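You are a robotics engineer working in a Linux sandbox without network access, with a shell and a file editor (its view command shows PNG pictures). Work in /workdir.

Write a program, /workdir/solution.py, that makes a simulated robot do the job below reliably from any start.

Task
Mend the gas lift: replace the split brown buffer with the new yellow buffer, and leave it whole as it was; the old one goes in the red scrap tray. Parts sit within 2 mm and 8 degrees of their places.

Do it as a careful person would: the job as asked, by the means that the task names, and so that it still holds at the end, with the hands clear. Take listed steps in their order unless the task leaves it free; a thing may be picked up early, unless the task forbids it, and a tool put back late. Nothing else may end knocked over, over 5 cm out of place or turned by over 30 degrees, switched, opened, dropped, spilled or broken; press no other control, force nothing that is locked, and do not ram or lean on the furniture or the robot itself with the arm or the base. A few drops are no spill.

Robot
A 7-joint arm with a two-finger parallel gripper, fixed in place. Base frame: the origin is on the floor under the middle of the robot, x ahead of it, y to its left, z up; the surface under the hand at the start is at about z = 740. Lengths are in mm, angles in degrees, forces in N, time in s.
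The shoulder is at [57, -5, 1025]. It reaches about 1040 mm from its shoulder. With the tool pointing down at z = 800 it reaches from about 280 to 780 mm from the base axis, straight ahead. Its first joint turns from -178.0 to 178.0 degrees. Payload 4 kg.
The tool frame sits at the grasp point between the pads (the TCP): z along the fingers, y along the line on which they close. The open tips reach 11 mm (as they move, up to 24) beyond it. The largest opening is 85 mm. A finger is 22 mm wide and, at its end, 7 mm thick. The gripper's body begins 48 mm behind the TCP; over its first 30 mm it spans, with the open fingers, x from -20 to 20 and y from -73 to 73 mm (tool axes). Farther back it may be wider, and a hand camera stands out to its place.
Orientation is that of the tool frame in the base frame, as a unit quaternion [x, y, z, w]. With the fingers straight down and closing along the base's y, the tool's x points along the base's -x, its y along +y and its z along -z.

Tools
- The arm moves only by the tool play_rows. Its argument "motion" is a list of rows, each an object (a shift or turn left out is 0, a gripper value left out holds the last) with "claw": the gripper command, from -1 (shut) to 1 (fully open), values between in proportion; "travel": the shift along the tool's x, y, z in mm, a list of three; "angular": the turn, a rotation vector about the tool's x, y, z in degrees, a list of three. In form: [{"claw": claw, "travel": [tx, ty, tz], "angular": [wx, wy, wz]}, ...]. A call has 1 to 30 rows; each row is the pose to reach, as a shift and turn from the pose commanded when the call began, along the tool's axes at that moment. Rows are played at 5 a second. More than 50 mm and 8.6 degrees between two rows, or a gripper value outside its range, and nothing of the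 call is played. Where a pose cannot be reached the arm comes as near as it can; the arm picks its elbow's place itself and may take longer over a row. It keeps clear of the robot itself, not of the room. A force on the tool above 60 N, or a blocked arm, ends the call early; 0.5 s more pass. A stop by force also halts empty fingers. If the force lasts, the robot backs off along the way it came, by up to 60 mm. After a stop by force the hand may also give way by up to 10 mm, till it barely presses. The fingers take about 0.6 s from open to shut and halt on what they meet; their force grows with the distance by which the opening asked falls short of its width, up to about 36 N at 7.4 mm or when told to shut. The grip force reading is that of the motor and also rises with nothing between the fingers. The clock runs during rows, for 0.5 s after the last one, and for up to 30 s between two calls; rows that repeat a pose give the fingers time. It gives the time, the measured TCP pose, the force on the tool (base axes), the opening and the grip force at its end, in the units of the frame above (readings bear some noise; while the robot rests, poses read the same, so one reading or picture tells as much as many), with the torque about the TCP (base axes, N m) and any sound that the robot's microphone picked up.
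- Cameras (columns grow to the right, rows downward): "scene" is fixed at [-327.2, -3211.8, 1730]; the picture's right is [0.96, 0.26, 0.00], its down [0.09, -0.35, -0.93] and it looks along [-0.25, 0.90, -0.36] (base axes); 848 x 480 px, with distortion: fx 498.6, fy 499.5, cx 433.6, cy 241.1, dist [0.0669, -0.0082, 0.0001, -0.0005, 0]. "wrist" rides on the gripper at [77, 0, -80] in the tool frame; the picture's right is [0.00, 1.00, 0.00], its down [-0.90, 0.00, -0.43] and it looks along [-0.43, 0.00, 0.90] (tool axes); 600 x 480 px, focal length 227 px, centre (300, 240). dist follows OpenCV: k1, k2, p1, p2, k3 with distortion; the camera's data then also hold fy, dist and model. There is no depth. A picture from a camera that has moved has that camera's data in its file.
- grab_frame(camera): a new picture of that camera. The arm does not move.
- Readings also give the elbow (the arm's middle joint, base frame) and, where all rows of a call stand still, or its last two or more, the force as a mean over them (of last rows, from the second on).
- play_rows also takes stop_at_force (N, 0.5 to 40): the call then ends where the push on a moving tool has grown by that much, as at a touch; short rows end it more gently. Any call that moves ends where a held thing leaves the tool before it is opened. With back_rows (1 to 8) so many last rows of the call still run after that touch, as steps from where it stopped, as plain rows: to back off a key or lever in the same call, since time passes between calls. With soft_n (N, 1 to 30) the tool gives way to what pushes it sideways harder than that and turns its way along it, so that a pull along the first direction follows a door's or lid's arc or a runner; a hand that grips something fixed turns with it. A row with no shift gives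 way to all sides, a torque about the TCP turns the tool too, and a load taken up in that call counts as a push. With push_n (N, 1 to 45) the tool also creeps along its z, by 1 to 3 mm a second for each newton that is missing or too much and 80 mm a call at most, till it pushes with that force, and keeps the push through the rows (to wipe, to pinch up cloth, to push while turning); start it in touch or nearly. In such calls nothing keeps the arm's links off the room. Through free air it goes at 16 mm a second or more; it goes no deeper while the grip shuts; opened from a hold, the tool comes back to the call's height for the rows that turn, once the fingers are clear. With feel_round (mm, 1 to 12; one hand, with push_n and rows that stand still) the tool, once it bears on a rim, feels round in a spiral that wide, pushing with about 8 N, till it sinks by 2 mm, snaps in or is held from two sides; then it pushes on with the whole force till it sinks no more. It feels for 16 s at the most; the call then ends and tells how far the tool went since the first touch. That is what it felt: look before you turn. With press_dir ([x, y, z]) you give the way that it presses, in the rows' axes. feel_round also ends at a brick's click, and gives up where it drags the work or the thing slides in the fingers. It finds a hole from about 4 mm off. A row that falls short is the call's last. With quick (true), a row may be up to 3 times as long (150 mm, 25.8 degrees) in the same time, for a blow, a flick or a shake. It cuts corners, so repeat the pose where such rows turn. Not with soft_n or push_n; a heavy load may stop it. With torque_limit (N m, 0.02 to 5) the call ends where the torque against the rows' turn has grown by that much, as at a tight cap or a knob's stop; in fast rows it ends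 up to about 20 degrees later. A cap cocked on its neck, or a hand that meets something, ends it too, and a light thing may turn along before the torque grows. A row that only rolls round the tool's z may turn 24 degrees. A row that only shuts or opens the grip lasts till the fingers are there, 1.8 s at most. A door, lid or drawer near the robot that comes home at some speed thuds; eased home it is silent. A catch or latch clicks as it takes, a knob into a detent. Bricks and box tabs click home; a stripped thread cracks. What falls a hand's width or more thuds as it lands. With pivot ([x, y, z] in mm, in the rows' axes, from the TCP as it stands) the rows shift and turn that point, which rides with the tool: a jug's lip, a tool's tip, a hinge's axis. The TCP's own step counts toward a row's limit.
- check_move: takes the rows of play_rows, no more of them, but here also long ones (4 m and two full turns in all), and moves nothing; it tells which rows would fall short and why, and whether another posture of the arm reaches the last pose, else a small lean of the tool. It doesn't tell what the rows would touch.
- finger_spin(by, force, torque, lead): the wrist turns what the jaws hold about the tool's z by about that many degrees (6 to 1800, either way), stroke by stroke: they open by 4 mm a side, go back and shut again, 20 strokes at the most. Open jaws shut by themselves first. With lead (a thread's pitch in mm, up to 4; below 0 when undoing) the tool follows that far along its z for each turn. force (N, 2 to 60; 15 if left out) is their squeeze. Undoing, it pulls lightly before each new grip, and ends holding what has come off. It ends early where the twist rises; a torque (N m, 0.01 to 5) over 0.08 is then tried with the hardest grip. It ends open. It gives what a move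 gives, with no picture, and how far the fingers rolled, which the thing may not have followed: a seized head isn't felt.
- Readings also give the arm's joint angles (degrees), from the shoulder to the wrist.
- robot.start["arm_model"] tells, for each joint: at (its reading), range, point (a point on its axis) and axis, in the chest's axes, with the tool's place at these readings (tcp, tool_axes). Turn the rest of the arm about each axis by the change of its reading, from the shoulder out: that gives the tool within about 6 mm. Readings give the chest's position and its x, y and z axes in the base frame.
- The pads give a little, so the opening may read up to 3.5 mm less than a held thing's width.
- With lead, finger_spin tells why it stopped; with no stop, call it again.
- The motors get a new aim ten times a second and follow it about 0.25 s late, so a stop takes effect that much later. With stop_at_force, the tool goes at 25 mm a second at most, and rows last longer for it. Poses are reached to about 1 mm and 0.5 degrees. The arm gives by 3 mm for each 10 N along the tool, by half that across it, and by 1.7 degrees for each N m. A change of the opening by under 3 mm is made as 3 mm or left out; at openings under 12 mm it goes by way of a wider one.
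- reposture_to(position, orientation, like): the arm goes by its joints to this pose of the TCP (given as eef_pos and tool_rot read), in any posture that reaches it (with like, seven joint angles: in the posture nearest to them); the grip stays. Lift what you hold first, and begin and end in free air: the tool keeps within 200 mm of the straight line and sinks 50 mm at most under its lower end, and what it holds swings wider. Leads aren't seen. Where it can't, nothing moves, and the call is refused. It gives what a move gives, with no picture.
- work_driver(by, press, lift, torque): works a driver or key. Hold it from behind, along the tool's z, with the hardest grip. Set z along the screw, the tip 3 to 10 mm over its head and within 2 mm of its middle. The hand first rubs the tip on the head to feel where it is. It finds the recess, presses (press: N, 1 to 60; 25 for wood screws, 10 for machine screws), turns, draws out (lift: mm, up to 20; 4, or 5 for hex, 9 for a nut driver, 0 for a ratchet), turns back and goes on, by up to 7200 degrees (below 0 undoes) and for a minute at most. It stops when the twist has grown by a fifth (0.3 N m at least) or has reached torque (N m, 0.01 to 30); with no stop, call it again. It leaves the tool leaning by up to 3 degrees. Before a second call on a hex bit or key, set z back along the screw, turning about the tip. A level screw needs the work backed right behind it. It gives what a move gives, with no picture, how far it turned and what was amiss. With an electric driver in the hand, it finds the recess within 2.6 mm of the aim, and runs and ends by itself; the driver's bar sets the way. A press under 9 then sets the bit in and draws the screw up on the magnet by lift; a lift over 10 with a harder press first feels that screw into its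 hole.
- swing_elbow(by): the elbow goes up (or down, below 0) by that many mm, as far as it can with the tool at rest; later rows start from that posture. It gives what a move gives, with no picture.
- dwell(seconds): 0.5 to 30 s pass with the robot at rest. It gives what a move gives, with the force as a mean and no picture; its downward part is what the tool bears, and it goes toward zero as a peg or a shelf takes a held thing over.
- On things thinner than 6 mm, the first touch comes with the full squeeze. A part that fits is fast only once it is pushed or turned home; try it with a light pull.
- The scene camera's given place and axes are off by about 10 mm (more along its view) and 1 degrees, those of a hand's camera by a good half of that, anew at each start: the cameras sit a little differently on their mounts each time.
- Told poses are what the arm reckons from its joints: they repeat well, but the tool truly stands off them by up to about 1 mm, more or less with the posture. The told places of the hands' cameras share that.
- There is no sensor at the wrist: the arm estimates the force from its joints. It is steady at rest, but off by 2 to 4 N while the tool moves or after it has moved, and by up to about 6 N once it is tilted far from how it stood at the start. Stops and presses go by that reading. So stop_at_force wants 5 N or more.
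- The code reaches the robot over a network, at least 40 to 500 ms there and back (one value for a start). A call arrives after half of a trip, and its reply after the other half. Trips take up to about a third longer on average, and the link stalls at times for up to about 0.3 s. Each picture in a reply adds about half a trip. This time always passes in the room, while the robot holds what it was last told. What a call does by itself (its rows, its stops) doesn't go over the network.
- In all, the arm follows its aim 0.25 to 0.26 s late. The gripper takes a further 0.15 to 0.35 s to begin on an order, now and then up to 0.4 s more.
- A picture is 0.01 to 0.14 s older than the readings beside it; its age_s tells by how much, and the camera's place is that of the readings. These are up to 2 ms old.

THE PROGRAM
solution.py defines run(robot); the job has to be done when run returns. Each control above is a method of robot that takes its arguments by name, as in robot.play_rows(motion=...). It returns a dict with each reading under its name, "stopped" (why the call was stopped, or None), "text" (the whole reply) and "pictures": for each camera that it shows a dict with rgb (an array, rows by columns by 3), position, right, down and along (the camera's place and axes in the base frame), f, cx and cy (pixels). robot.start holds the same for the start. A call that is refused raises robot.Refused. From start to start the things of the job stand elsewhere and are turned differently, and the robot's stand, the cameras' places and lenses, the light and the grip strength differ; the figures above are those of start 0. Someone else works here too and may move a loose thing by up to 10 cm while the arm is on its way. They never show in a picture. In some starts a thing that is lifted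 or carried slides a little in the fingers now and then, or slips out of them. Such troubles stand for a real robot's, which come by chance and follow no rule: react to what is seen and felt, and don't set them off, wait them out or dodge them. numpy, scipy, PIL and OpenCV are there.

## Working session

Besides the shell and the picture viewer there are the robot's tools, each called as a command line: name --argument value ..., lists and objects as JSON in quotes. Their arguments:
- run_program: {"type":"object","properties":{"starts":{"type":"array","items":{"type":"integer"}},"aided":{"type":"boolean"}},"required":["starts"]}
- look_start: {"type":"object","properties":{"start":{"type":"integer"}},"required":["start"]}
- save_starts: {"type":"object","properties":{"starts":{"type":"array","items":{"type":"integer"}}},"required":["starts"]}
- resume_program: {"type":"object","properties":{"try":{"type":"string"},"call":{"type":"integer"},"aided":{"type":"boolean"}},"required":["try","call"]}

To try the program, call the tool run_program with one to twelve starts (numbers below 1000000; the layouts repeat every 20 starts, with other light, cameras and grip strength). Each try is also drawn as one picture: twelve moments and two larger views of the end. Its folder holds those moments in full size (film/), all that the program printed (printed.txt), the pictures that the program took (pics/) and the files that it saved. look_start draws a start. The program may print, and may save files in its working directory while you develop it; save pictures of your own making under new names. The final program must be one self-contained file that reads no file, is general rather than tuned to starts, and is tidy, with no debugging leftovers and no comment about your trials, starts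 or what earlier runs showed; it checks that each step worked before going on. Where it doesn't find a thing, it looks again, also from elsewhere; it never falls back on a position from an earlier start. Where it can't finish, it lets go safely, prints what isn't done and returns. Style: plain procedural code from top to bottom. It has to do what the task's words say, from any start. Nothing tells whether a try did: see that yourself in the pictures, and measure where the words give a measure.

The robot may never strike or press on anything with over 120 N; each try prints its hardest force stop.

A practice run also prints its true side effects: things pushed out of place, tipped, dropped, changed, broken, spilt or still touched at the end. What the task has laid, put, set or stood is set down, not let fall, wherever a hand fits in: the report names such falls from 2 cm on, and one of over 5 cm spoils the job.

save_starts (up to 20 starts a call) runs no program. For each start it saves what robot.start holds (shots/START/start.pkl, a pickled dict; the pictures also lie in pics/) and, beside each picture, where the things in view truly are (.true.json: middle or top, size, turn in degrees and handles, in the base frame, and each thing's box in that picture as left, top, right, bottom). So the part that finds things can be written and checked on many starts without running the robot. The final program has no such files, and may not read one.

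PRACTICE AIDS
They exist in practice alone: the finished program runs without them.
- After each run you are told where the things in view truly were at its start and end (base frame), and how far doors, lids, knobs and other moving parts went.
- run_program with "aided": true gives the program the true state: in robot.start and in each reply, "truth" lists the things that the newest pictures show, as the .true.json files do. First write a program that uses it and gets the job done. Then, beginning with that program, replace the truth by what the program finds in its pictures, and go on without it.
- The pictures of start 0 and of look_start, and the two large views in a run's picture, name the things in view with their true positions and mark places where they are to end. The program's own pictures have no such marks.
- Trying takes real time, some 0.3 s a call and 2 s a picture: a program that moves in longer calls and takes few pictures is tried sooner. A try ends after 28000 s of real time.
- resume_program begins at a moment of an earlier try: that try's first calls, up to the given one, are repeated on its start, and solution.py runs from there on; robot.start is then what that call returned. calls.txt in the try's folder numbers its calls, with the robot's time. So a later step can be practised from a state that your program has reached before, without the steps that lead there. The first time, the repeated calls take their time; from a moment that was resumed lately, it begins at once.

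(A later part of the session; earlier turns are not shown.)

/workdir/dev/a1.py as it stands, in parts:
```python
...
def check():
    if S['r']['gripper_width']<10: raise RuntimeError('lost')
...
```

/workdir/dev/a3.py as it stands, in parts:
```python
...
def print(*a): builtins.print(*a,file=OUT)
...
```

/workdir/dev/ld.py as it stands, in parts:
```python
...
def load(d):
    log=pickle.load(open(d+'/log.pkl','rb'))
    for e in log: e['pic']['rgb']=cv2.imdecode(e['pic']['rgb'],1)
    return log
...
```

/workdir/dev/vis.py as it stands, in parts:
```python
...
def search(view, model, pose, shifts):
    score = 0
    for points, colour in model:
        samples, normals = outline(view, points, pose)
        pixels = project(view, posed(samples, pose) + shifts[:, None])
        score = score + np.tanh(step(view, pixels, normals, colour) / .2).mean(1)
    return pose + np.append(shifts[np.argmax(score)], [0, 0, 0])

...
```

run_program --starts '[92003,92004,92010,92016]' --aided true

```text
start 92003: the program ran to its end; ended at 446 s after 277 calls; force stops 0; side effects: none; picture: runs/060_start92003/film.png
truly, at the start (base frame, mm): yellow buffer middle [688.0, 191.0, 751.0], turned 122.0 degrees; outer tube middle [606.0, 150.0, 852.0], turned -90.0 degrees; retaining cap middle [606.0, 150.0, 920.0], turned -90.0 degrees; scrap top [726.0, 6.0, 744.0], turned -80.0 degrees
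truly, at the end (base frame, mm): outer tube middle [606.0, 150.0, 852.0], turned -86.0 degrees; retaining cap middle [606.0, 150.0, 920.0], turned -90.0 degrees; split brown buffer middle [729.0, 6.0, 755.0], turned -165.0 degrees; scrap top [726.0, 6.0, 744.0], turned -80.0 degrees; red scrap tray middle [726.0, 6.0, 757.0], turned -80.0 degrees; parking board middle [576.0, 370.0, 759.0], turned -90.0 degrees
The gas lift has its new buffer and is whole again; the old buffer is in the scrap tray.

start 92004: the program ran to its end; ended at 549 s after 273 calls; force stops 0; side effects: none; picture: runs/060_start92004/film.png
truly, at the start (base frame, mm): yellow buffer middle [683.0, -45.0, 751.0], turned -165.0 degrees; outer tube middle [706.0, 50.0, 852.0], turned -90.0 degrees; scrap top [917.0, -81.0, 744.0], turned -75.0 degrees
truly, at the end (base frame, mm): outer tube middle [706.0, 50.0, 852.0], turned -90.0 degrees; retaining cap middle [706.0, 50.0, 920.0], turned -90.0 degrees; split brown buffer middle [913.0, -80.0, 755.0], turned -170.0 degrees; scrap top [919.0, -81.0, 744.0], turned -75.0 degrees; parking board middle [676.0, 270.0, 759.0], turned -90.0 degrees; red scrap tray middle [919.0, -81.0, 757.0], turned -75.0 degrees
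The gas lift has its new buffer and is whole again; the old buffer is in the scrap tray.

start 92010: the program ran to its end; ended at 425 s after 269 calls; force stops 0; side effects: none; picture: runs/060_start92010/film.png
truly, at the start (base frame, mm): yellow buffer middle [646.0, -157.0, 751.0], turned -10.0 degrees; outer tube middle [606.0, 50.0, 852.0], turned -90.0 degrees; scrap top [763.0, -102.0, 744.0], turned -113.0 degrees
truly, at the end (base frame, mm): outer tube middle [606.0, 50.0, 852.0], turned -90.0 degrees; retaining cap middle [606.0, 50.0, 920.0], turned -90.0 degrees; split brown buffer middle [766.0, -104.0, 755.0], turned -30.0 degrees; scrap top [763.0, -102.0, 744.0], turned -113.0 degrees; leaflet middle [768.0, 306.0, 873.0], turned -88.0 degrees; red scrap tray middle [763.0, -102.0, 757.0], turned -113.0 degrees; parking board middle [576.0, 270.0, 759.0], turned -90.0 degrees
The gas lift has its new buffer and is whole again; the old buffer is in the scrap tray.

start 92016: the program ran to its end; ended at 449 s after 269 calls; force stops 0; side effects: none; picture: runs/060_start92016/film.png
truly, at the start (base frame, mm): yellow buffer middle [682.0, 17.0, 751.0], turned 65.0 degrees; outer tube middle [556.0, 150.0, 852.0], turned -90.0 degrees; retaining cap middle [556.0, 150.0, 920.0], turned -90.0 degrees; scrap top [539.0, -132.0, 744.0], turned -62.0 degrees; red scrap tray middle [539.0, -132.0, 757.0], turned -62.0 degrees
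truly, at the end (base frame, mm): outer tube middle [556.0, 150.0, 852.0], turned -90.0 degrees; retaining cap middle [556.0, 150.0, 920.0], turned -90.0 degrees; split brown buffer middle [543.0, -131.0, 755.0], turned -145.0 degrees; scrap top [539.0, -132.0, 744.0], turned -62.0 degrees; parking board middle [526.0, 370.0, 759.0], turned -90.0 degrees; leaflet middle [773.0, 399.0, 873.0], turned -83.0 degrees; red scrap tray middle [539.0, -132.0, 757.0], turned -62.0 degrees
The gas lift has its new buffer and is whole again; the old buffer is in the scrap tray.
```

```bash
cd /workdir; cp dev/main.py solution.py; cp dev/main.py dev/main_v5.py; diff dev/main_v4.py solution.py
```

```text
46c46
< PEGS = (0, 55, -55)     # along the board; from over the first two, the camera sees the board's end
---
> PEGS = (0, 55, -55)     # along the board
466,469c466,472
<     lost = 'left the tool' in (reply['stopped'] or '')
<     if state['held'] and (lost or state['width'] < THINGS[state['held']]['size'][0] - 6):
<         name, state['held'] = state['held'], None
<         state['at'][name] = upright(state['tcp'], TABLE + THINGS[name]['height'])
---
>     name, lost = state['held'], 'left the tool' in (reply['stopped'] or '')
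>     empty = name and state['width'] < THINGS[name]['size'][0] - 6
>     if lost and name in PILES and len(name) > 1 and not empty:
>         state['held'] = name[1:]
>         raise Setback(f'{called(name[:1])} slipped out from under the other discs')
>     if empty or name and lost:
>         state['held'], state['at'][name] = None, upright(state['tcp'], TABLE + THINGS[name]['height'])
789c792,793
<         if state['tcp'][2] < lowest + 4.5 or held_pose(look())[2] - height < seat + 3:
---
>         slack = 8 if name in PILES else 3       # the lowest disc of a pile can slide on its own
>         if state['tcp'][2] < lowest + 4.5 or held_pose(look())[2] - height < seat + slack:
808c812,818
<     return come_over('board', lambda pose: (peg_place(peg), low, HOME_YAW))
---
>     """Brings the hand over a peg, and gives a picture. From over the last peg, too little of the board shows."""
>     last = peg == len(PEGS) - 1
>     view = come_over('board', lambda pose: (peg_place(0 if last else peg), low, HOME_YAW))
>     if last:
>         move(peg_place(peg))
>         view = look()
>     return view
901c911
<         near = [pose for pose, match in sightings(views[-1], 'cap', cap[2]) if gap(pose, cap) < 35]
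---
>         near = [pose for pose, _ in sightings(views[-1], 'cap', cap[2]) if gap(pose, cap) < 35]
1069c1079,1081
<     """Opens the empty hand and lifts it clear."""
---
>     """Opens the hand and lifts it clear. What is left of a pile goes on a peg first."""
>     if state['held']:
>         park_pile()
1076c1088
<     for _ in range(8):
---
>     for attempt in range(8):
1077a1090,1091
>             if attempt:
>                 back_off()
1081d1094
<             back_off()
```

run_program --starts '[93012,93113,93214,93315,93416,93517,93618,93719,93820,93921,94022,94123]'

```text
start 93012: the program ran to its end; ended at 468 s after 259 calls; force stops 0; side effects: none; picture: runs/061_start93012/film.png
truly, at the start (base frame, mm): yellow buffer middle [436.0, -110.0, 751.0], turned -142.0 degrees; outer tube middle [556.0, 0.0, 852.0], turned -90.0 degrees; retaining cap middle [556.0, 0.0, 920.0], turned -90.0 degrees; scrap top [605.0, -158.0, 744.0], turned 106.0 degrees
truly, at the end (base frame, mm): outer tube middle [556.0, 0.0, 852.0], turned -90.0 degrees; retaining cap middle [556.0, 0.0, 920.0], turned -90.0 degrees; split brown buffer middle [605.0, -158.0, 755.0], turned -160.0 degrees; scrap top [605.0, -158.0, 744.0], turned 106.0 degrees; red scrap tray middle [605.0, -158.0, 757.0], turned 106.0 degrees; leaflet middle [795.0, 172.0, 873.0], turned -91.0 degrees; parking board middle [526.0, 220.0, 759.0], turned -90.0 degrees
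The gas lift has its new buffer and is whole again; the old buffer is in the scrap tray.

start 93113: the program ran to its end; ended at 424 s after 260 calls; force stops 0; side effects: none; picture: runs/061_start93113/film.png
truly, at the start (base frame, mm): yellow buffer middle [434.0, -72.0, 751.0], turned 158.0 degrees; outer tube middle [556.0, 0.0, 852.0], turned -90.0 degrees; scrap top [655.0, -147.0, 744.0], turned -101.0 degrees
truly, at the end (base frame, mm): outer tube middle [557.0, 0.0, 852.0], turned -90.0 degrees; retaining cap middle [556.0, 0.0, 920.0], turned -90.0 degrees; split brown buffer middle [657.0, -147.0, 755.0], turned 175.0 degrees; scrap top [655.0, -147.0, 744.0], turned -101.0 degrees; red scrap tray middle [655.0, -147.0, 757.0], turned -101.0 degrees; parking board middle [526.0, 220.0, 759.0], turned -90.0 degrees; leaflet middle [839.0, 243.0, 873.0], turned -102.0 degrees
The gas lift has its new buffer and is whole again; the old buffer is in the scrap tray.

start 93214: the program ran to its end; ended at 496 s after 272 calls; force stops 0; side effects: none; picture: runs/061_start93214/film.png
truly, at the start (base frame, mm): yellow buffer middle [505.0, -30.0, 751.0], turned 83.0 degrees; outer tube middle [606.0, 150.0, 852.0], turned -90.0 degrees; retaining cap middle [606.0, 150.0, 920.0], turned -90.0 degrees; parking board middle [576.0, 370.0, 759.0], turned -90.0 degrees
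truly, at the end (base frame, mm): outer tube middle [606.0, 150.0, 852.0], turned -90.0 degrees; retaining cap middle [606.0, 150.0, 920.0], turned -90.0 degrees; split brown buffer middle [733.0, -74.0, 755.0], turned -35.0 degrees; scrap top [732.0, -73.0, 744.0], turned -120.0 degrees; parking board middle [576.0, 370.0, 759.0], turned -90.0 degrees; red scrap tray middle [732.0, -73.0, 757.0], turned -120.0 degrees; leaflet middle [845.0, 414.0, 873.0], turned -110.0 degrees
The gas lift has its new buffer and is whole again; the old buffer is in the scrap tray.

start 93315: the program ran to its end; ended at 404 s after 270 calls; force stops 0; side effects: none; picture: runs/061_start93315/film.png
truly, at the start (base frame, mm): yellow buffer middle [738.0, 163.0, 751.0], turned 34.0 degrees; outer tube middle [656.0, 100.0, 852.0], turned -90.0 degrees; retaining cap middle [656.0, 100.0, 920.0], turned -90.0 degrees; scrap top [789.0, -37.0, 744.0], turned 141.0 degrees
truly, at the end (base frame, mm): outer tube middle [656.0, 100.0, 852.0], turned -86.0 degrees; retaining cap middle [656.0, 100.0, 920.0], turned -90.0 degrees; split brown buffer middle [789.0, -36.0, 755.0], turned -125.0 degrees; scrap top [789.0, -37.0, 744.0], turned 141.0 degrees; red scrap tray middle [789.0, -37.0, 757.0], turned 141.0 degrees; parking board middle [626.0, 320.0, 759.0], turned -90.0 degrees
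The gas lift has its new buffer and is whole again; the old buffer is in the scrap tray.

start 93416: the program ran to its end; ended at 463 s after 273 calls; force stops 0; side effects: none; picture: runs/061_start93416/film.png
truly, at the start (base frame, mm): yellow buffer middle [682.0, 17.0, 751.0], turned 65.0 degrees; outer tube middle [556.0, 150.0, 852.0], turned -90.0 degrees; retaining cap middle [556.0, 150.0, 920.0], turned -90.0 degrees; scrap top [539.0, -132.0, 744.0], turned -62.0 degrees; red scrap tray middle [539.0, -132.0, 757.0], turned -62.0 degrees
truly, at the end (base frame, mm): outer tube middle [556.0, 151.0, 852.0], turned -90.0 degrees; retaining cap middle [556.0, 150.0, 920.0], turned -101.0 degrees; split brown buffer middle [543.0, -132.0, 755.0], turned -145.0 degrees; scrap top [539.0, -132.0, 744.0], turned -62.0 degrees; parking board middle [526.0, 370.0, 759.0], turned -90.0 degrees; leaflet middle [773.0, 399.0, 873.0], turned -83.0 degrees; red scrap tray middle [539.0, -132.0, 757.0], turned -62.0 degrees
The gas lift has its new buffer and is whole again; the old buffer is in the scrap tray.

start 93517: the program ran to its end; ended at 443 s after 270 calls; force stops 0; side effects: none; picture: runs/061_start93517/film.png
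truly, at the start (base frame, mm): yellow buffer middle [697.0, -70.0, 751.0], turned 121.0 degrees; outer tube middle [606.0, 100.0, 852.0], turned -90.0 degrees; retaining cap middle [606.0, 100.0, 920.0], turned -90.0 degrees; scrap top [571.0, -84.0, 744.0], turned 66.0 degrees; red scrap tray middle [571.0, -84.0, 757.0], turned 66.0 degrees
truly, at the end (base frame, mm): outer tube middle [607.0, 100.0, 852.0], turned -90.0 degrees; retaining cap middle [606.0, 100.0, 920.0], turned -89.0 degrees; split brown buffer middle [569.0, -83.0, 755.0], turned -30.0 degrees; scrap top [571.0, -84.0, 744.0], turned 66.0 degrees; red scrap tray middle [571.0, -84.0, 757.0], turned 66.0 degrees; parking board middle [576.0, 320.0, 759.0], turned -90.0 degrees
The gas lift has its new buffer and is whole again; the old buffer is in the scrap tray.

start 93618: the program ran to its end; ended at 460 s after 257 calls; force stops 0; side effects: none; picture: runs/061_start93618/film.png
truly, at the start (base frame, mm): yellow buffer middle [560.0, -109.0, 751.0], turned 54.0 degrees; outer tube middle [656.0, 100.0, 852.0], turned -90.0 degrees; retaining cap middle [656.0, 100.0, 920.0], turned -90.0 degrees; scrap top [701.0, -93.0, 744.0], turned 59.0 degrees
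truly, at the end (base frame, mm): outer tube middle [656.0, 100.0, 852.0], turned -90.0 degrees; retaining cap middle [656.0, 100.0, 920.0], turned -90.0 degrees; split brown buffer middle [699.0, -91.0, 755.0], turned -35.0 degrees; scrap top [701.0, -93.0, 744.0], turned 59.0 degrees; red scrap tray middle [701.0, -93.0, 757.0], turned 59.0 degrees; parking board middle [626.0, 320.0, 759.0], turned -90.0 degrees; leaflet middle [873.0, 380.0, 873.0], turned -70.0 degrees
The gas lift has its new buffer and is whole again; the old buffer is in the scrap tray.

start 93719: the program ran to its end; ended at 422 s after 265 calls; force stops 0; side effects: none; picture: runs/061_start93719/film.png
truly, at the start (base frame, mm): yellow buffer middle [571.0, -123.0, 751.0], turned 177.0 degrees; outer tube middle [556.0, 150.0, 852.0], turned -90.0 degrees; retaining cap middle [556.0, 150.0, 920.0], turned -90.0 degrees; parking board middle [526.0, 370.0, 759.0], turned -90.0 degrees
truly, at the end (base frame, mm): outer tube middle [557.0, 150.0, 852.0], turned -90.0 degrees; retaining cap middle [556.0, 150.0, 920.0], turned -90.0 degrees; split brown buffer middle [728.0, 0.0, 755.0], turned -45.0 degrees; scrap top [726.0, 1.0, 744.0], turned -130.0 degrees; parking board middle [526.0, 370.0, 759.0], turned -90.0 degrees; red scrap tray middle [726.0, 1.0, 757.0], turned -130.0 degrees; leaflet middle [733.0, 436.0, 873.0], turned -93.0 degrees
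The gas lift has its new buffer and is whole again; the old buffer is in the scrap tray.

start 93820: the program ran to its end; ended at 390 s after 277 calls; force stops 0; side effects: none; picture: runs/061_start93820/film.png
truly, at the start (base frame, mm): yellow buffer middle [665.0, -78.0, 751.0], turned 49.0 degrees; outer tube middle [556.0, 50.0, 852.0], turned -90.0 degrees; retaining cap middle [556.0, 50.0, 920.0], turned -90.0 degrees; scrap top [647.0, -199.0, 744.0], turned 33.0 degrees; red scrap tray middle [647.0, -199.0, 757.0], turned 33.0 degrees
truly, at the end (base frame, mm): outer tube middle [556.0, 50.0, 852.0], turned -90.0 degrees; retaining cap middle [556.0, 50.0, 920.0], turned -90.0 degrees; split brown buffer middle [648.0, -199.0, 755.0], turned -60.0 degrees; scrap top [647.0, -199.0, 744.0], turned 33.0 degrees; parking board middle [526.0, 270.0, 759.0], turned -90.0 degrees; red scrap tray middle [647.0, -199.0, 757.0], turned 33.0 degrees
The gas lift has its new buffer and is whole again; the old buffer is in the scrap tray.

start 93921: the program ran to its end; ended at 412 s after 259 calls; force stops 0; side effects: none; picture: runs/061_start93921/film.png
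truly, at the start (base frame, mm): yellow buffer middle [604.0, 15.0, 751.0], turned 170.0 degrees; outer tube middle [556.0, 150.0, 852.0], turned -90.0 degrees; retaining cap middle [556.0, 150.0, 920.0], turned -90.0 degrees; scrap top [595.0, -125.0, 744.0], turned -60.0 degrees; red scrap tray middle [595.0, -125.0, 757.0], turned -60.0 degrees
truly, at the end (base frame, mm): outer tube middle [556.0, 150.0, 852.0], turned -90.0 degrees; retaining cap middle [556.0, 150.0, 920.0], turned -90.0 degrees; split brown buffer middle [598.0, -124.0, 755.0], turned -145.0 degrees; scrap top [595.0, -125.0, 744.0], turned -60.0 degrees; leaflet middle [782.0, 301.0, 873.0], turned -94.0 degrees; parking board middle [526.0, 370.0, 759.0], turned -90.0 degrees; red scrap tray middle [595.0, -125.0, 757.0], turned -60.0 degrees
The gas lift has its new buffer and is whole again; the old buffer is in the scrap tray.

start 94022: the program ran to its end; ended at 393 s after 289 calls; force stops 0; side effects: none; picture: runs/061_start94022/film.png
truly, at the start (base frame, mm): yellow buffer middle [546.0, -99.0, 751.0], turned 130.0 degrees; outer tube middle [606.0, 50.0, 852.0], turned -90.0 degrees; retaining cap middle [606.0, 50.0, 920.0], turned -90.0 degrees; scrap top [697.0, -83.0, 744.0], turned -78.0 degrees; parking board middle [576.0, 270.0, 759.0], turned -90.0 degrees
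truly, at the end (base frame, mm): outer tube middle [606.0, 50.0, 852.0], turned -90.0 degrees; retaining cap middle [606.0, 50.0, 920.0], turned -90.0 degrees; split brown buffer middle [699.0, -82.0, 755.0], turned -160.0 degrees; scrap top [697.0, -83.0, 744.0], turned -78.0 degrees; red scrap tray middle [697.0, -83.0, 757.0], turned -78.0 degrees; parking board middle [576.0, 270.0, 759.0], turned -90.0 degrees; leaflet middle [857.0, 235.0, 873.0], turned -106.0 degrees
The gas lift has its new buffer and is whole again; the old buffer is in the scrap tray.

start 94123: the program ran to its end; ended at 468 s after 292 calls; force stops 0; side effects: none; picture: runs/061_start94123/film.png
truly, at the start (base frame, mm): yellow buffer middle [688.0, 191.0, 751.0], turned 122.0 degrees; outer tube middle [606.0, 150.0, 852.0], turned -90.0 degrees; retaining cap middle [606.0, 150.0, 920.0], turned -90.0 degrees
truly, at the end (base frame, mm): outer tube middle [607.0, 150.0, 852.0], turned -105.0 degrees; retaining cap middle [606.0, 150.0, 920.0], turned -103.0 degrees; split brown buffer middle [729.0, 6.0, 755.0], turned -165.0 degrees; scrap top [726.0, 6.0, 744.0], turned -80.0 degrees; red scrap tray middle [726.0, 6.0, 757.0], turned -80.0 degrees; parking board middle [576.0, 370.0, 759.0], turned -90.0 degrees
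The gas lift has its new buffer and is whole again; the old buffer is in the scrap tray.
```

```bash
cd /workdir; cmp solution.py dev/main.py && echo "solution.py is the clean build"; cat > dev/check.py <<'E'
"""python check.py RUNPREFIX : for each try, the last two views from over the lift without the tube, and the last view"""
import sys,glob,json,os,re
import numpy as np
from PIL import Image, ImageDraw
runs=sorted(glob.glob(f'/workdir/runs/{sys.argv[1]}*'))
W=Image.new('RGB',(6*240,((len(runs)+2)//3)*270))
for n,r in enumerate(runs):
    fs=sorted(glob.glob(r+'/pics/*_wrist.png'))
    P=np.array([json.load(open(f[:-4]+'.json'))['position'] for f in fs])
    last=P[-1]
    near=[k for k in range(len(fs)) if np.linalg.norm(P[k,:2]-last[:2])<8 and abs(P[k,2]-1040)<3]
    def yellow(k):
        a=np.asarray(Image.open(fs[k]).convert('RGB').crop((280,200,320,260)),float)+5
        return np.mean((a[...,2]/a[...,1]<.5)&(a[...,0]>a[...,1]))
    k=[k for k in near if yellow(k)>.08][-1]
    for m,j in enumerate((k,len(fs)-1)):
        im=Image.open(fs[j]).convert('RGB').crop((260,205,340,295) if m==0 else (236,190,364,334)).resize((240,270),Image.LANCZOS)
        ImageDraw.Draw(im).text((4,4),f"{r[-5:]} {os.path.basename(fs[j])[:3]}",fill=(255,255,0))
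        W.paste(im,(((n%3)*2+m)*240,(n//3)*270))
    high=[os.path.basename(fs[k])[:3] for k in range(14,len(fs)) if P[k,2]>1130]
    print(r[-5:],len(fs),'pictures; later search views from high up:',high)
W.save('/tmp/m.png')
E
python dev/check.py 061
```

```text
solution.py is the clean build
93012 78 pictures; later search views from high up: ['071', '255']
93113 78 pictures; later search views from high up: ['068', '253']
93214 84 pictures; later search views from high up: ['071', '264']
93315 82 pictures; later search views from high up: ['068', '258']
93416 84 pictures; later search views from high up: ['069', '259']
93517 83 pictures; later search views from high up: ['070', '259']
93618 77 pictures; later search views from high up: ['070', '248']
93719 81 pictures; later search views from high up: ['069', '257']
93820 86 pictures; later search views from high up: ['068', '259']
93921 78 pictures; later search views from high up: ['068', '243']
94022 91 pictures; later search views from high up: ['067', '268']
94123 88 pictures; later search views from high up: ['069', '278']
```

View /tmp/m.png

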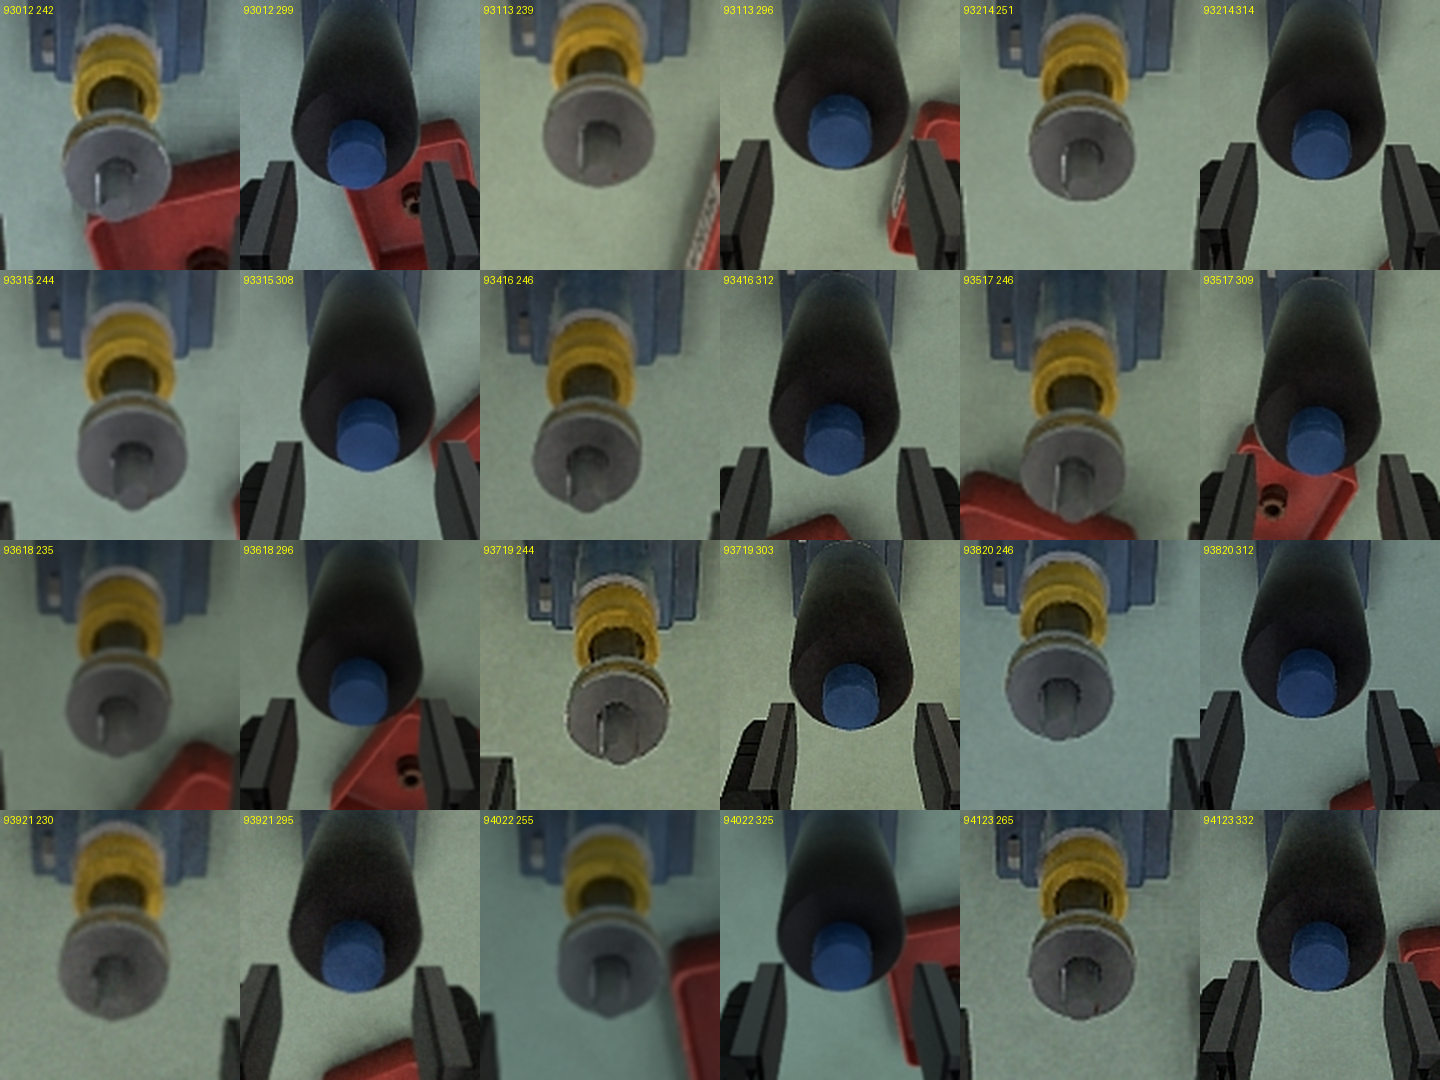

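run_program --starts '[95004,95105,95206,95307,95408,95509,95610,95711]'

```text
start 95004: the program ran to its end; ended at 543 s after 294 calls; force stops 0; side effects: none; picture: runs/062_start95004/film.png
truly, at the start (base frame, mm): yellow buffer middle [683.0, -45.0, 751.0], turned -165.0 degrees; outer tube middle [706.0, 50.0, 852.0], turned -90.0 degrees; retaining cap middle [706.0, 50.0, 920.0], turned -90.0 degrees
truly, at the end (base frame, mm): yellow buffer middle [707.0, 50.0, 861.0], turned 35.0 degrees; ball cage middle [706.0, 50.0, 904.0], turned -90.0 degrees; bearing washer middle [706.0, 44.0, 919.0], turned -5.0 degrees; outer tube middle [519.0, 260.0, 800.0], turned -165.0 degrees; retaining cap middle [541.0, 50.0, 747.0], turned -6.0 degrees; split brown buffer middle [915.0, -82.0, 755.0], turned 160.0 degrees; scrap top [918.0, -82.0, 744.0], turned -75.0 degrees; parking board middle [683.0, 271.0, 759.0], turned -87.0 degrees; red scrap tray middle [918.0, -82.0, 757.0], turned -75.0 degrees
Stopped because the washer is nowhere to be seen. Not done: put bearing back, put tube back, put cap back, press cap home.

start 95105: the program ran to its end; ended at 427 s after 267 calls; force stops 0; side effects: none; picture: runs/062_start95105/film.png
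truly, at the start (base frame, mm): yellow buffer middle [546.0, 140.0, 751.0], turned -22.0 degrees; outer tube middle [656.0, 100.0, 852.0], turned -90.0 degrees; retaining cap middle [656.0, 100.0, 920.0], turned -90.0 degrees; scrap top [707.0, -37.0, 744.0], turned 10.0 degrees
truly, at the end (base frame, mm): outer tube middle [656.0, 100.0, 852.0], turned -125.0 degrees; retaining cap middle [656.0, 100.0, 920.0], turned -90.0 degrees; split brown buffer middle [708.0, -39.0, 755.0], turned -85.0 degrees; scrap top [707.0, -37.0, 744.0], turned 10.0 degrees; red scrap tray middle [707.0, -37.0, 757.0], turned 10.0 degrees; parking board middle [626.0, 320.0, 759.0], turned -90.0 degrees; leaflet middle [831.0, 369.0, 873.0], turned -106.0 degrees
The gas lift has its new buffer and is whole again; the old buffer is in the scrap tray.

start 95206: the program ran to its end; ended at 488 s after 275 calls; force stops 0; side effects: none; picture: runs/062_start95206/film.png
truly, at the start (base frame, mm): yellow buffer middle [664.0, 7.0, 751.0], turned 73.0 degrees; outer tube middle [656.0, 150.0, 852.0], turned -90.0 degrees; retaining cap middle [656.0, 150.0, 920.0], turned -90.0 degrees; scrap top [611.0, -151.0, 744.0], turned 15.0 degrees
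truly, at the end (base frame, mm): outer tube middle [656.0, 151.0, 852.0], turned -90.0 degrees; retaining cap middle [656.0, 150.0, 920.0], turned -77.0 degrees; split brown buffer middle [612.0, -152.0, 755.0], turned -80.0 degrees; scrap top [611.0, -151.0, 744.0], turned 15.0 degrees; parking board middle [626.0, 370.0, 759.0], turned -90.0 degrees; red scrap tray middle [611.0, -151.0, 757.0], turned 15.0 degrees; leaflet middle [933.0, 398.0, 873.0], turned -83.0 degrees
The gas lift has its new buffer and is whole again; the old buffer is in the scrap tray.

start 95307: the program ran to its end; ended at 407 s after 271 calls; force stops 0; side effects: none; picture: runs/062_start95307/film.png
truly, at the start (base frame, mm): yellow buffer middle [405.0, 73.0, 751.0], turned -37.0 degrees; outer tube middle [556.0, 150.0, 852.0], turned -90.0 degrees; retaining cap middle [556.0, 150.0, 920.0], turned -90.0 degrees; scrap top [604.0, -99.0, 744.0], turned -160.0 degrees
truly, at the end (base frame, mm): outer tube middle [556.0, 150.0, 852.0], turned -90.0 degrees; retaining cap middle [556.0, 150.0, 920.0], turned -90.0 degrees; split brown buffer middle [605.0, -100.0, 755.0], turned -60.0 degrees; scrap top [604.0, -99.0, 744.0], turned -160.0 degrees; parking board middle [526.0, 370.0, 759.0], turned -90.0 degrees; red scrap tray middle [604.0, -99.0, 757.0], turned -160.0 degrees; leaflet middle [798.0, 403.0, 873.0], turned -76.0 degrees
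The gas lift has its new buffer and is whole again; the old buffer is in the scrap tray.

start 95408: the program ran to its end; ended at 448 s after 273 calls; force stops 0; side effects: none; picture: runs/062_start95408/film.png
truly, at the start (base frame, mm): yellow buffer middle [656.0, -64.0, 751.0], turned 80.0 degrees; outer tube middle [556.0, 100.0, 852.0], turned -90.0 degrees; retaining cap middle [556.0, 100.0, 920.0], turned -90.0 degrees; scrap top [469.0, -98.0, 744.0], turned 112.0 degrees; parking board middle [526.0, 320.0, 759.0], turned -90.0 degrees
truly, at the end (base frame, mm): outer tube middle [556.0, 100.0, 852.0], turned -90.0 degrees; retaining cap middle [556.0, 100.0, 920.0], turned -76.0 degrees; split brown buffer middle [469.0, -99.0, 755.0], turned -150.0 degrees; scrap top [469.0, -98.0, 744.0], turned 112.0 degrees; red scrap tray middle [469.0, -98.0, 757.0], turned 112.0 degrees; parking board middle [526.0, 320.0, 759.0], turned -90.0 degrees; leaflet middle [819.0, 368.0, 873.0], turned -73.0 degrees
The gas lift has its new buffer and is whole again; the old buffer is in the scrap tray.

start 95509: the program ran to its end; ended at 393 s after 274 calls; force stops 0; side effects: none; picture: runs/062_start95509/film.png
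truly, at the start (base frame, mm): yellow buffer middle [700.0, 29.0, 751.0], turned -25.0 degrees; outer tube middle [606.0, 150.0, 852.0], turned -90.0 degrees; retaining cap middle [606.0, 150.0, 920.0], turned -90.0 degrees; scrap top [454.0, 40.0, 744.0], turned -33.0 degrees; red scrap tray middle [454.0, 40.0, 757.0], turned -33.0 degrees
truly, at the end (base frame, mm): outer tube middle [606.0, 150.0, 852.0], turned -90.0 degrees; retaining cap middle [606.0, 150.0, 920.0], turned -90.0 degrees; split brown buffer middle [455.0, 42.0, 755.0], turned -115.0 degrees; scrap top [454.0, 40.0, 744.0], turned -33.0 degrees; red scrap tray middle [454.0, 40.0, 757.0], turned -33.0 degrees; parking board middle [576.0, 370.0, 759.0], turned -90.0 degrees; leaflet middle [898.0, 394.0, 873.0], turned -96.0 degrees
The gas lift has its new buffer and is whole again; the old buffer is in the scrap tray.

start 95610: the program ran to its end; ended at 505 s after 259 calls; force stops 0; side effects: none; picture: runs/062_start95610/film.png
truly, at the start (base frame, mm): yellow buffer middle [646.0, -157.0, 751.0], turned -10.0 degrees; outer tube middle [606.0, 50.0, 852.0], turned -90.0 degrees; retaining cap middle [606.0, 50.0, 920.0], turned -90.0 degrees; scrap top [763.0, -102.0, 744.0], turned -113.0 degrees
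truly, at the end (base frame, mm): outer tube middle [605.0, 50.0, 852.0], turned -90.0 degrees; retaining cap middle [606.0, 50.0, 920.0], turned -90.0 degrees; split brown buffer middle [765.0, -103.0, 755.0], turned -42.0 degrees; scrap top [763.0, -102.0, 744.0], turned -113.0 degrees; leaflet middle [768.0, 306.0, 873.0], turned -88.0 degrees; red scrap tray middle [763.0, -102.0, 757.0], turned -113.0 degrees; parking board middle [576.0, 270.0, 759.0], turned -90.0 degrees
The gas lift has its new buffer and is whole again; the old buffer is in the scrap tray.

start 95711: the program ran to its end; ended at 428 s after 260 calls; force stops 0; side effects: none; picture: runs/062_start95711/film.png
truly, at the start (base frame, mm): yellow buffer middle [647.0, -72.0, 751.0], turned 121.0 degrees; outer tube middle [556.0, 150.0, 852.0], turned -90.0 degrees; retaining cap middle [556.0, 150.0, 920.0], turned -90.0 degrees; scrap top [429.0, -10.0, 744.0], turned -124.0 degrees; red scrap tray middle [429.0, -10.0, 757.0], turned -124.0 degrees
truly, at the end (base frame, mm): outer tube middle [556.0, 150.0, 852.0], turned -90.0 degrees; retaining cap middle [556.0, 150.0, 920.0], turned -80.0 degrees; split brown buffer middle [430.0, -10.0, 755.0], turned -40.0 degrees; scrap top [429.0, -10.0, 744.0], turned -124.0 degrees; red scrap tray middle [429.0, -10.0, 757.0], turned -124.0 degrees; parking board middle [526.0, 370.0, 759.0], turned -90.0 degrees; leaflet middle [835.0, 381.0, 873.0], turned -95.0 degrees
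The gas lift has its new buffer and is whole again; the old buffer is in the scrap tray.
```

```bash
cd /workdir/runs/062_start95004; python - <<'E'
import glob,json,os
import numpy as np
from PIL import Image, ImageDraw
fs=sorted(glob.glob('pics/*_wrist.png'))
print(' | '.join(f"{f[5:8]} {json.load(open(f[:-4]+'.json'))['position']}" for f in fs[11:]))
E
```

```text
036 [704.0, 125.4, 1040.2] | 040 [705.0, 125.7, 1019.0] | 050 [693.2, 47.6, 1050.3] | 063 [540.5, 116.3, 889.3] | 068 [704.9, 124.5, 1039.9] | 072 [705.5, 125.8, 967.6] | 074 [706.1, 125.7, 977.7] | 080 [665.0, 341.8, 1158.4] | 082 [674.8, 346.0, 970.3] | 083 [674.8, 345.9, 970.3] | 085 [675.5, 346.8, 959.0] | 093 [675.1, 344.5, 1055.7] | 096 [675.6, 346.6, 999.1] | 100 [676.2, 347.0, 929.8] | 108 [531.6, 336.9, 1055.7] | 111 [531.9, 246.6, 1150.1] | 116 [569.5, 255.9, 1055.4] | 118 [570.7, 256.9, 997.9] | 123 [548.1, 259.5, 879.0] | 124 [548.1, 259.5, 879.0] | 132 [519.7, 273.7, 1055.4] | 135 [525.6, 274.9, 978.5] | 139 [524.9, 148.9, 890.2] | 148 [525.6, 237.5, 1054.6] | 150 [526.8, 224.1, 1055.5] | 153 [526.0, 224.6, 984.2] | 156 [526.7, 224.1, 915.9] | 164 [519.6, 336.2, 994.0] | 168 [705.0, 124.7, 1040.1] | 172 [705.5, 125.4, 997.1] | 176 [672.5, 398.8, 1044.7] | 178 [679.7, 401.2, 942.6] | 179 [679.8, 401.3, 942.9] | 182 [679.9, 401.4, 880.6] | 186 [679.9, 401.1, 900.2] | 190 [704.6, 124.5, 1040.5] | 195 [704.6, 124.6, 1039.9] | 198 [704.8, 125.9, 958.9] | 203 [930.8, -85.0, 1084.9] | 205 [942.4, -84.5, 958.6] | 211 [941.7, -85.1, 957.8] | 217 [655.4, -118.9, 1055.0] | 220 [656.3, -119.1, 886.5] | 224 [656.2, -118.5, 848.6] | 228 [704.8, 125.3, 1057.6] | 230 [705.2, 125.2, 1038.0] | 238 [704.4, 123.9, 1039.9] | 242 [705.1, 125.3, 1040.1] | 245 [674.5, 398.5, 1058.2] | 249 [679.1, 401.8, 900.9] | 252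 [679.8, 402.0, 861.7] | 256 [703.8, 125.0, 1042.6] | 258 [704.8, 125.0, 1024.5] | 265 [703.5, 124.8, 1039.7] | 268 [674.3, 398.6, 1057.5] | 271 [680.5, 401.6, 900.8] | 274 [681.2, 345.8, 1055.1] | 278 [682.4, 346.8, 901.3] | 281 [683.5, 346.7, 861.9] | 285 [704.7, 124.6, 1038.7] | 287 [707.0, 128.0, 1023.3] | 289 [706.7, 138.1, 1043.1] | 291 [706.4, 130.2, 1027.2] | 298 [704.8, 124.3, 1039.2] | 301 [682.3, 345.9, 1055.2] | 304 [682.7, 346.5, 901.3] | 309 [559.1, 16.8, 1149.1] | 311 [560.0, 137.4, 1149.7] | 313 [560.2, 257.0, 1150.0] | 315 [540.0, 377.0, 1150.2] | 317 [475.4, 589.2, 1157.7] | 319 [357.3, 652.9, 1155.0] | 321 [379.7, 496.7, 1151.4] | 323 [400.4, 276.6, 1151.3] | 325 [399.6, 57.7, 1150.9] | 328 [400.2, -223.8, 1150.1] | 330 [617.1, -242.4, 1149.2] | 332 [696.5, -42.2, 1149.3] | 334 [698.4, 137.4, 1150.3]
```

```bash
cd /workdir/runs/062_start95004; python - <<'E'
from PIL import Image, ImageDraw
ids=[82,85,93,96,111,176,265,278,281,285,287,289,291,298,304,334]
W=Image.new('RGB',(4*380,4*320))
for k,i in enumerate(ids):
    im=Image.open(f'pics/{i:03d}_wrist.png').convert('RGB')
    box=(233,205,367,318) if i not in (82,85,93,96,111,176,334) else (110,80,490,400)
    im=im.crop(box).resize((380,320),Image.LANCZOS)
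    ImageDraw.Draw(im).text((4,4),str(i),fill=(255,255,0))
    W.paste(im,((k%4)*380,(k//4)*320))
W.save('/tmp/m.png')
E
```

```text
(no output)
```

View /tmp/m.png

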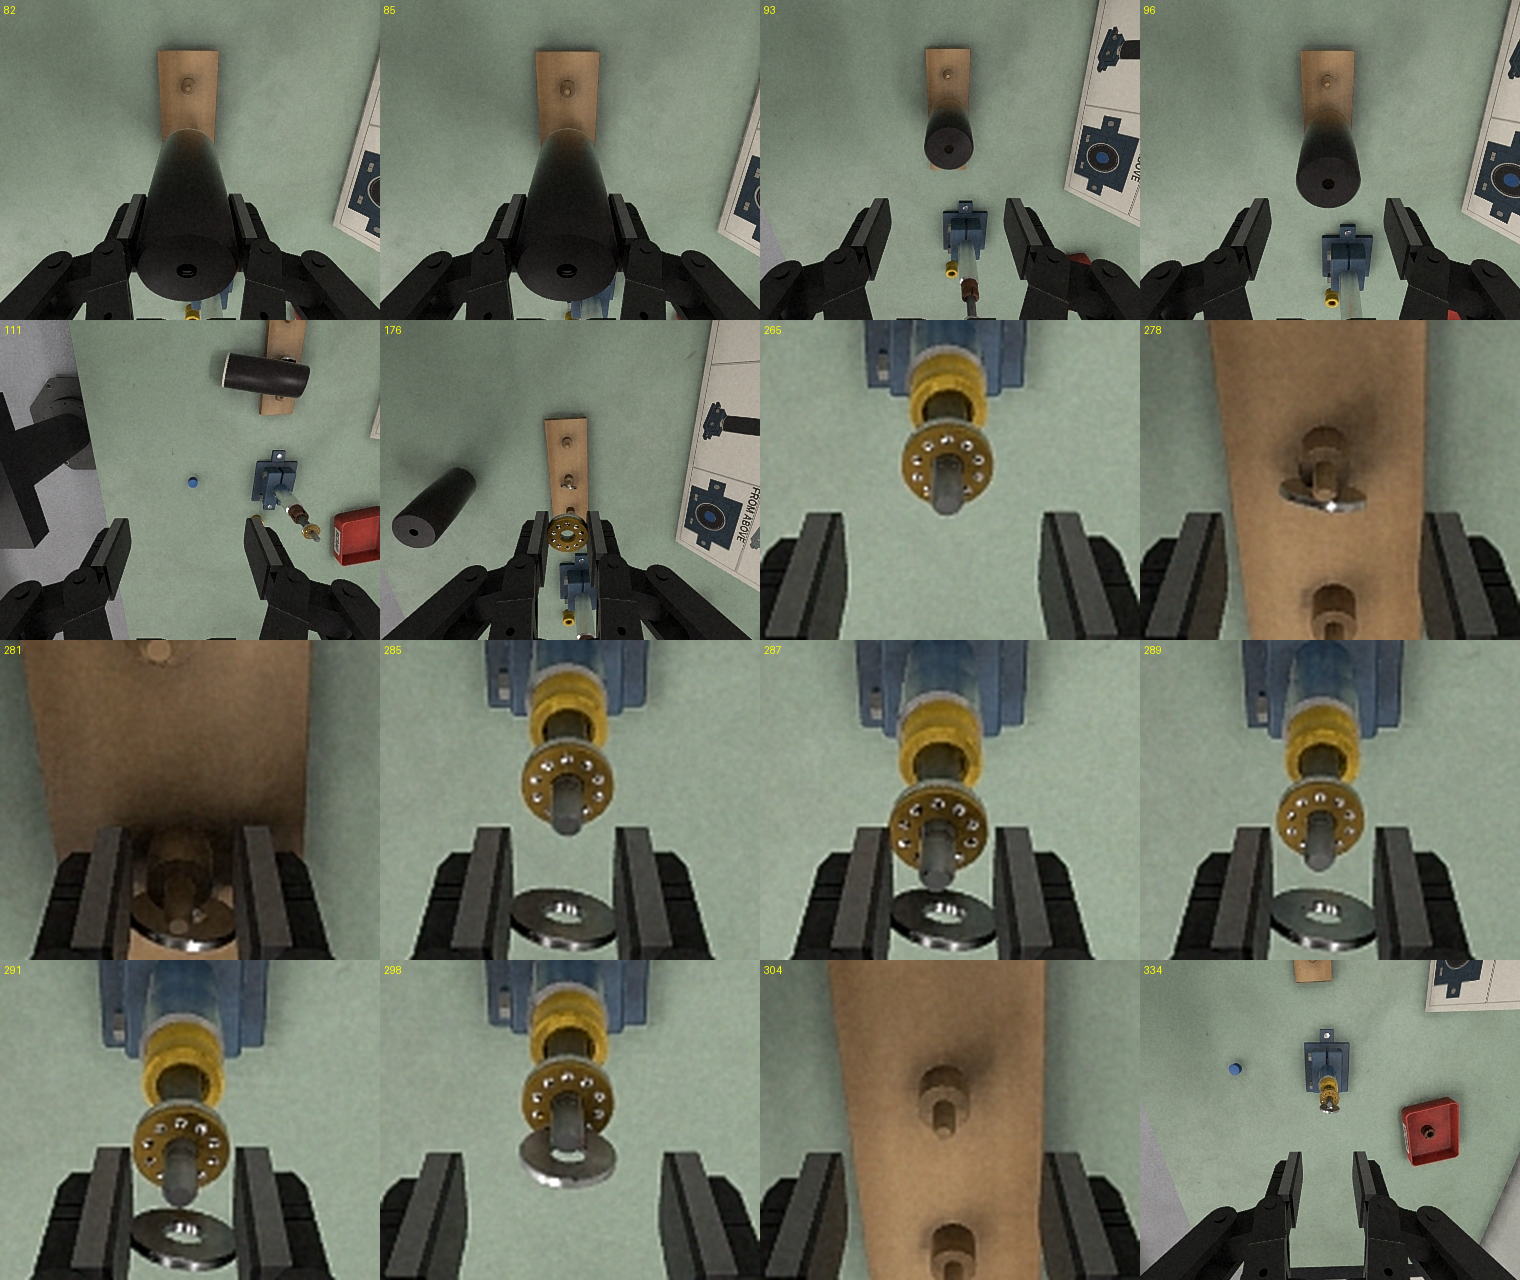

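```bash
cd /workdir; python - <<'E'
import glob,re,numpy as np
T=[];H=[];Pp=[];first=[]
for f in sorted(glob.glob('runs/0[45]*/log.txt')+glob.glob('runs/06*/log.txt')):
    L=open(f).read().splitlines(); after=False
    for l in L:
        m=re.search(r"\[([0-9., -]*)\]\)$",l)
        if not m or not m.group(1): continue
        q=[float(v) for v in m.group(1).split(',')]
        if "> take (('washer',)" in l: T.append((q[-1],f[5:19])); after=True
        if "> held_pose (('washer',)" in l:
            H.append((max(q),f[5:19]))
            if after: first.append((max(q),f[5:19])); after=False
for n,A in (('take',T),('held',H),('first held',first)):
    A.sort(); print(n,len(A),np.percentile([a for a,_ in A],[1,5,25,50]).round(2),A[:6])
E
grep -h "pile_at (('washer',)" runs/0[45]*/log.txt runs/06*/log.txt | sed -E 's/.*\], \[([0-9.]+),.*/\1/' | sort -n | awk '{a[NR]=$1} END{print NR, a[1],a[2],a[3],a[4],a[5],a[int(NR*.05)],a[int(NR/2)]}'; sed -n 1,5p dev/summ.py | cut -c1-150; cat runs/062_start95004/calls.txt | awk '$4=="grab_frame"{n++; printf "%s:%s ", n, $1}'
```

```text
take 27 [0.57 0.59 0.71 0.75] [(0.57, '041_start60211'), (0.57, '057_start80406'), (0.63, '041_start61009'), (0.66, '057_start80508'), (0.68, '041_start60313'), (0.7, '060_start92010')]
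held 85 [0.78 0.79 0.84 0.86] [(0.75, '041_start51107'), (0.78, '041_start60700'), (0.78, '059_start92010'), (0.78, '060_start92004'), (0.79, '041_start60619'), (0.79, '041_start61009')]
first held 27 [0.84 0.85 0.88 0.89] [(0.84, '041_start60908'), (0.85, '057_start80305'), (0.85, '057_start80609'), (0.86, '041_start60802'), (0.86, '057_start80508'), (0.87, '057_start80406')]
29 0.69 0.79 0.8 0.81 0.81 0.69 0.85
"""summary of dev logs: python summ.py runs/020*"""
import sys,re,ast,collections,numpy as np
for d in sys.argv[1:]:
    try: L=open(d+'/log.txt').read().split('\n')
    except Exception: continue
1:3 2:5 3:7 4:9 5:12 6:15 7:17 8:19 9:22 10:25 11:29 12:32 13:40 14:49 15:53 16:56 17:58 18:62 19:64 20:65 21:67 22:74 23:76 24:79 25:86 26:89 27:93 28:95 29:99 30:100 31:107 32:109 33:113 34:121 35:123 36:125 37:128 38:135 39:139 40:142 41:146 42:148 43:149 44:151 45:155 46:159 47:163 48:166 49:170 50:172 51:178 52:183 53:186 54:189 55:193 56:195 57:202 58:206 59:209 60:212 61:215 62:219 63:221 64:227 65:230 66:233 67:236 68:239 69:242 70:246 71:248 72:250 73:252 74:258 75:261 76:264 77:268 78:270 79:272 80:274 81:276 82:278 83:280 84:282 85:284 86:286 87:288 88:290 89:292 
```

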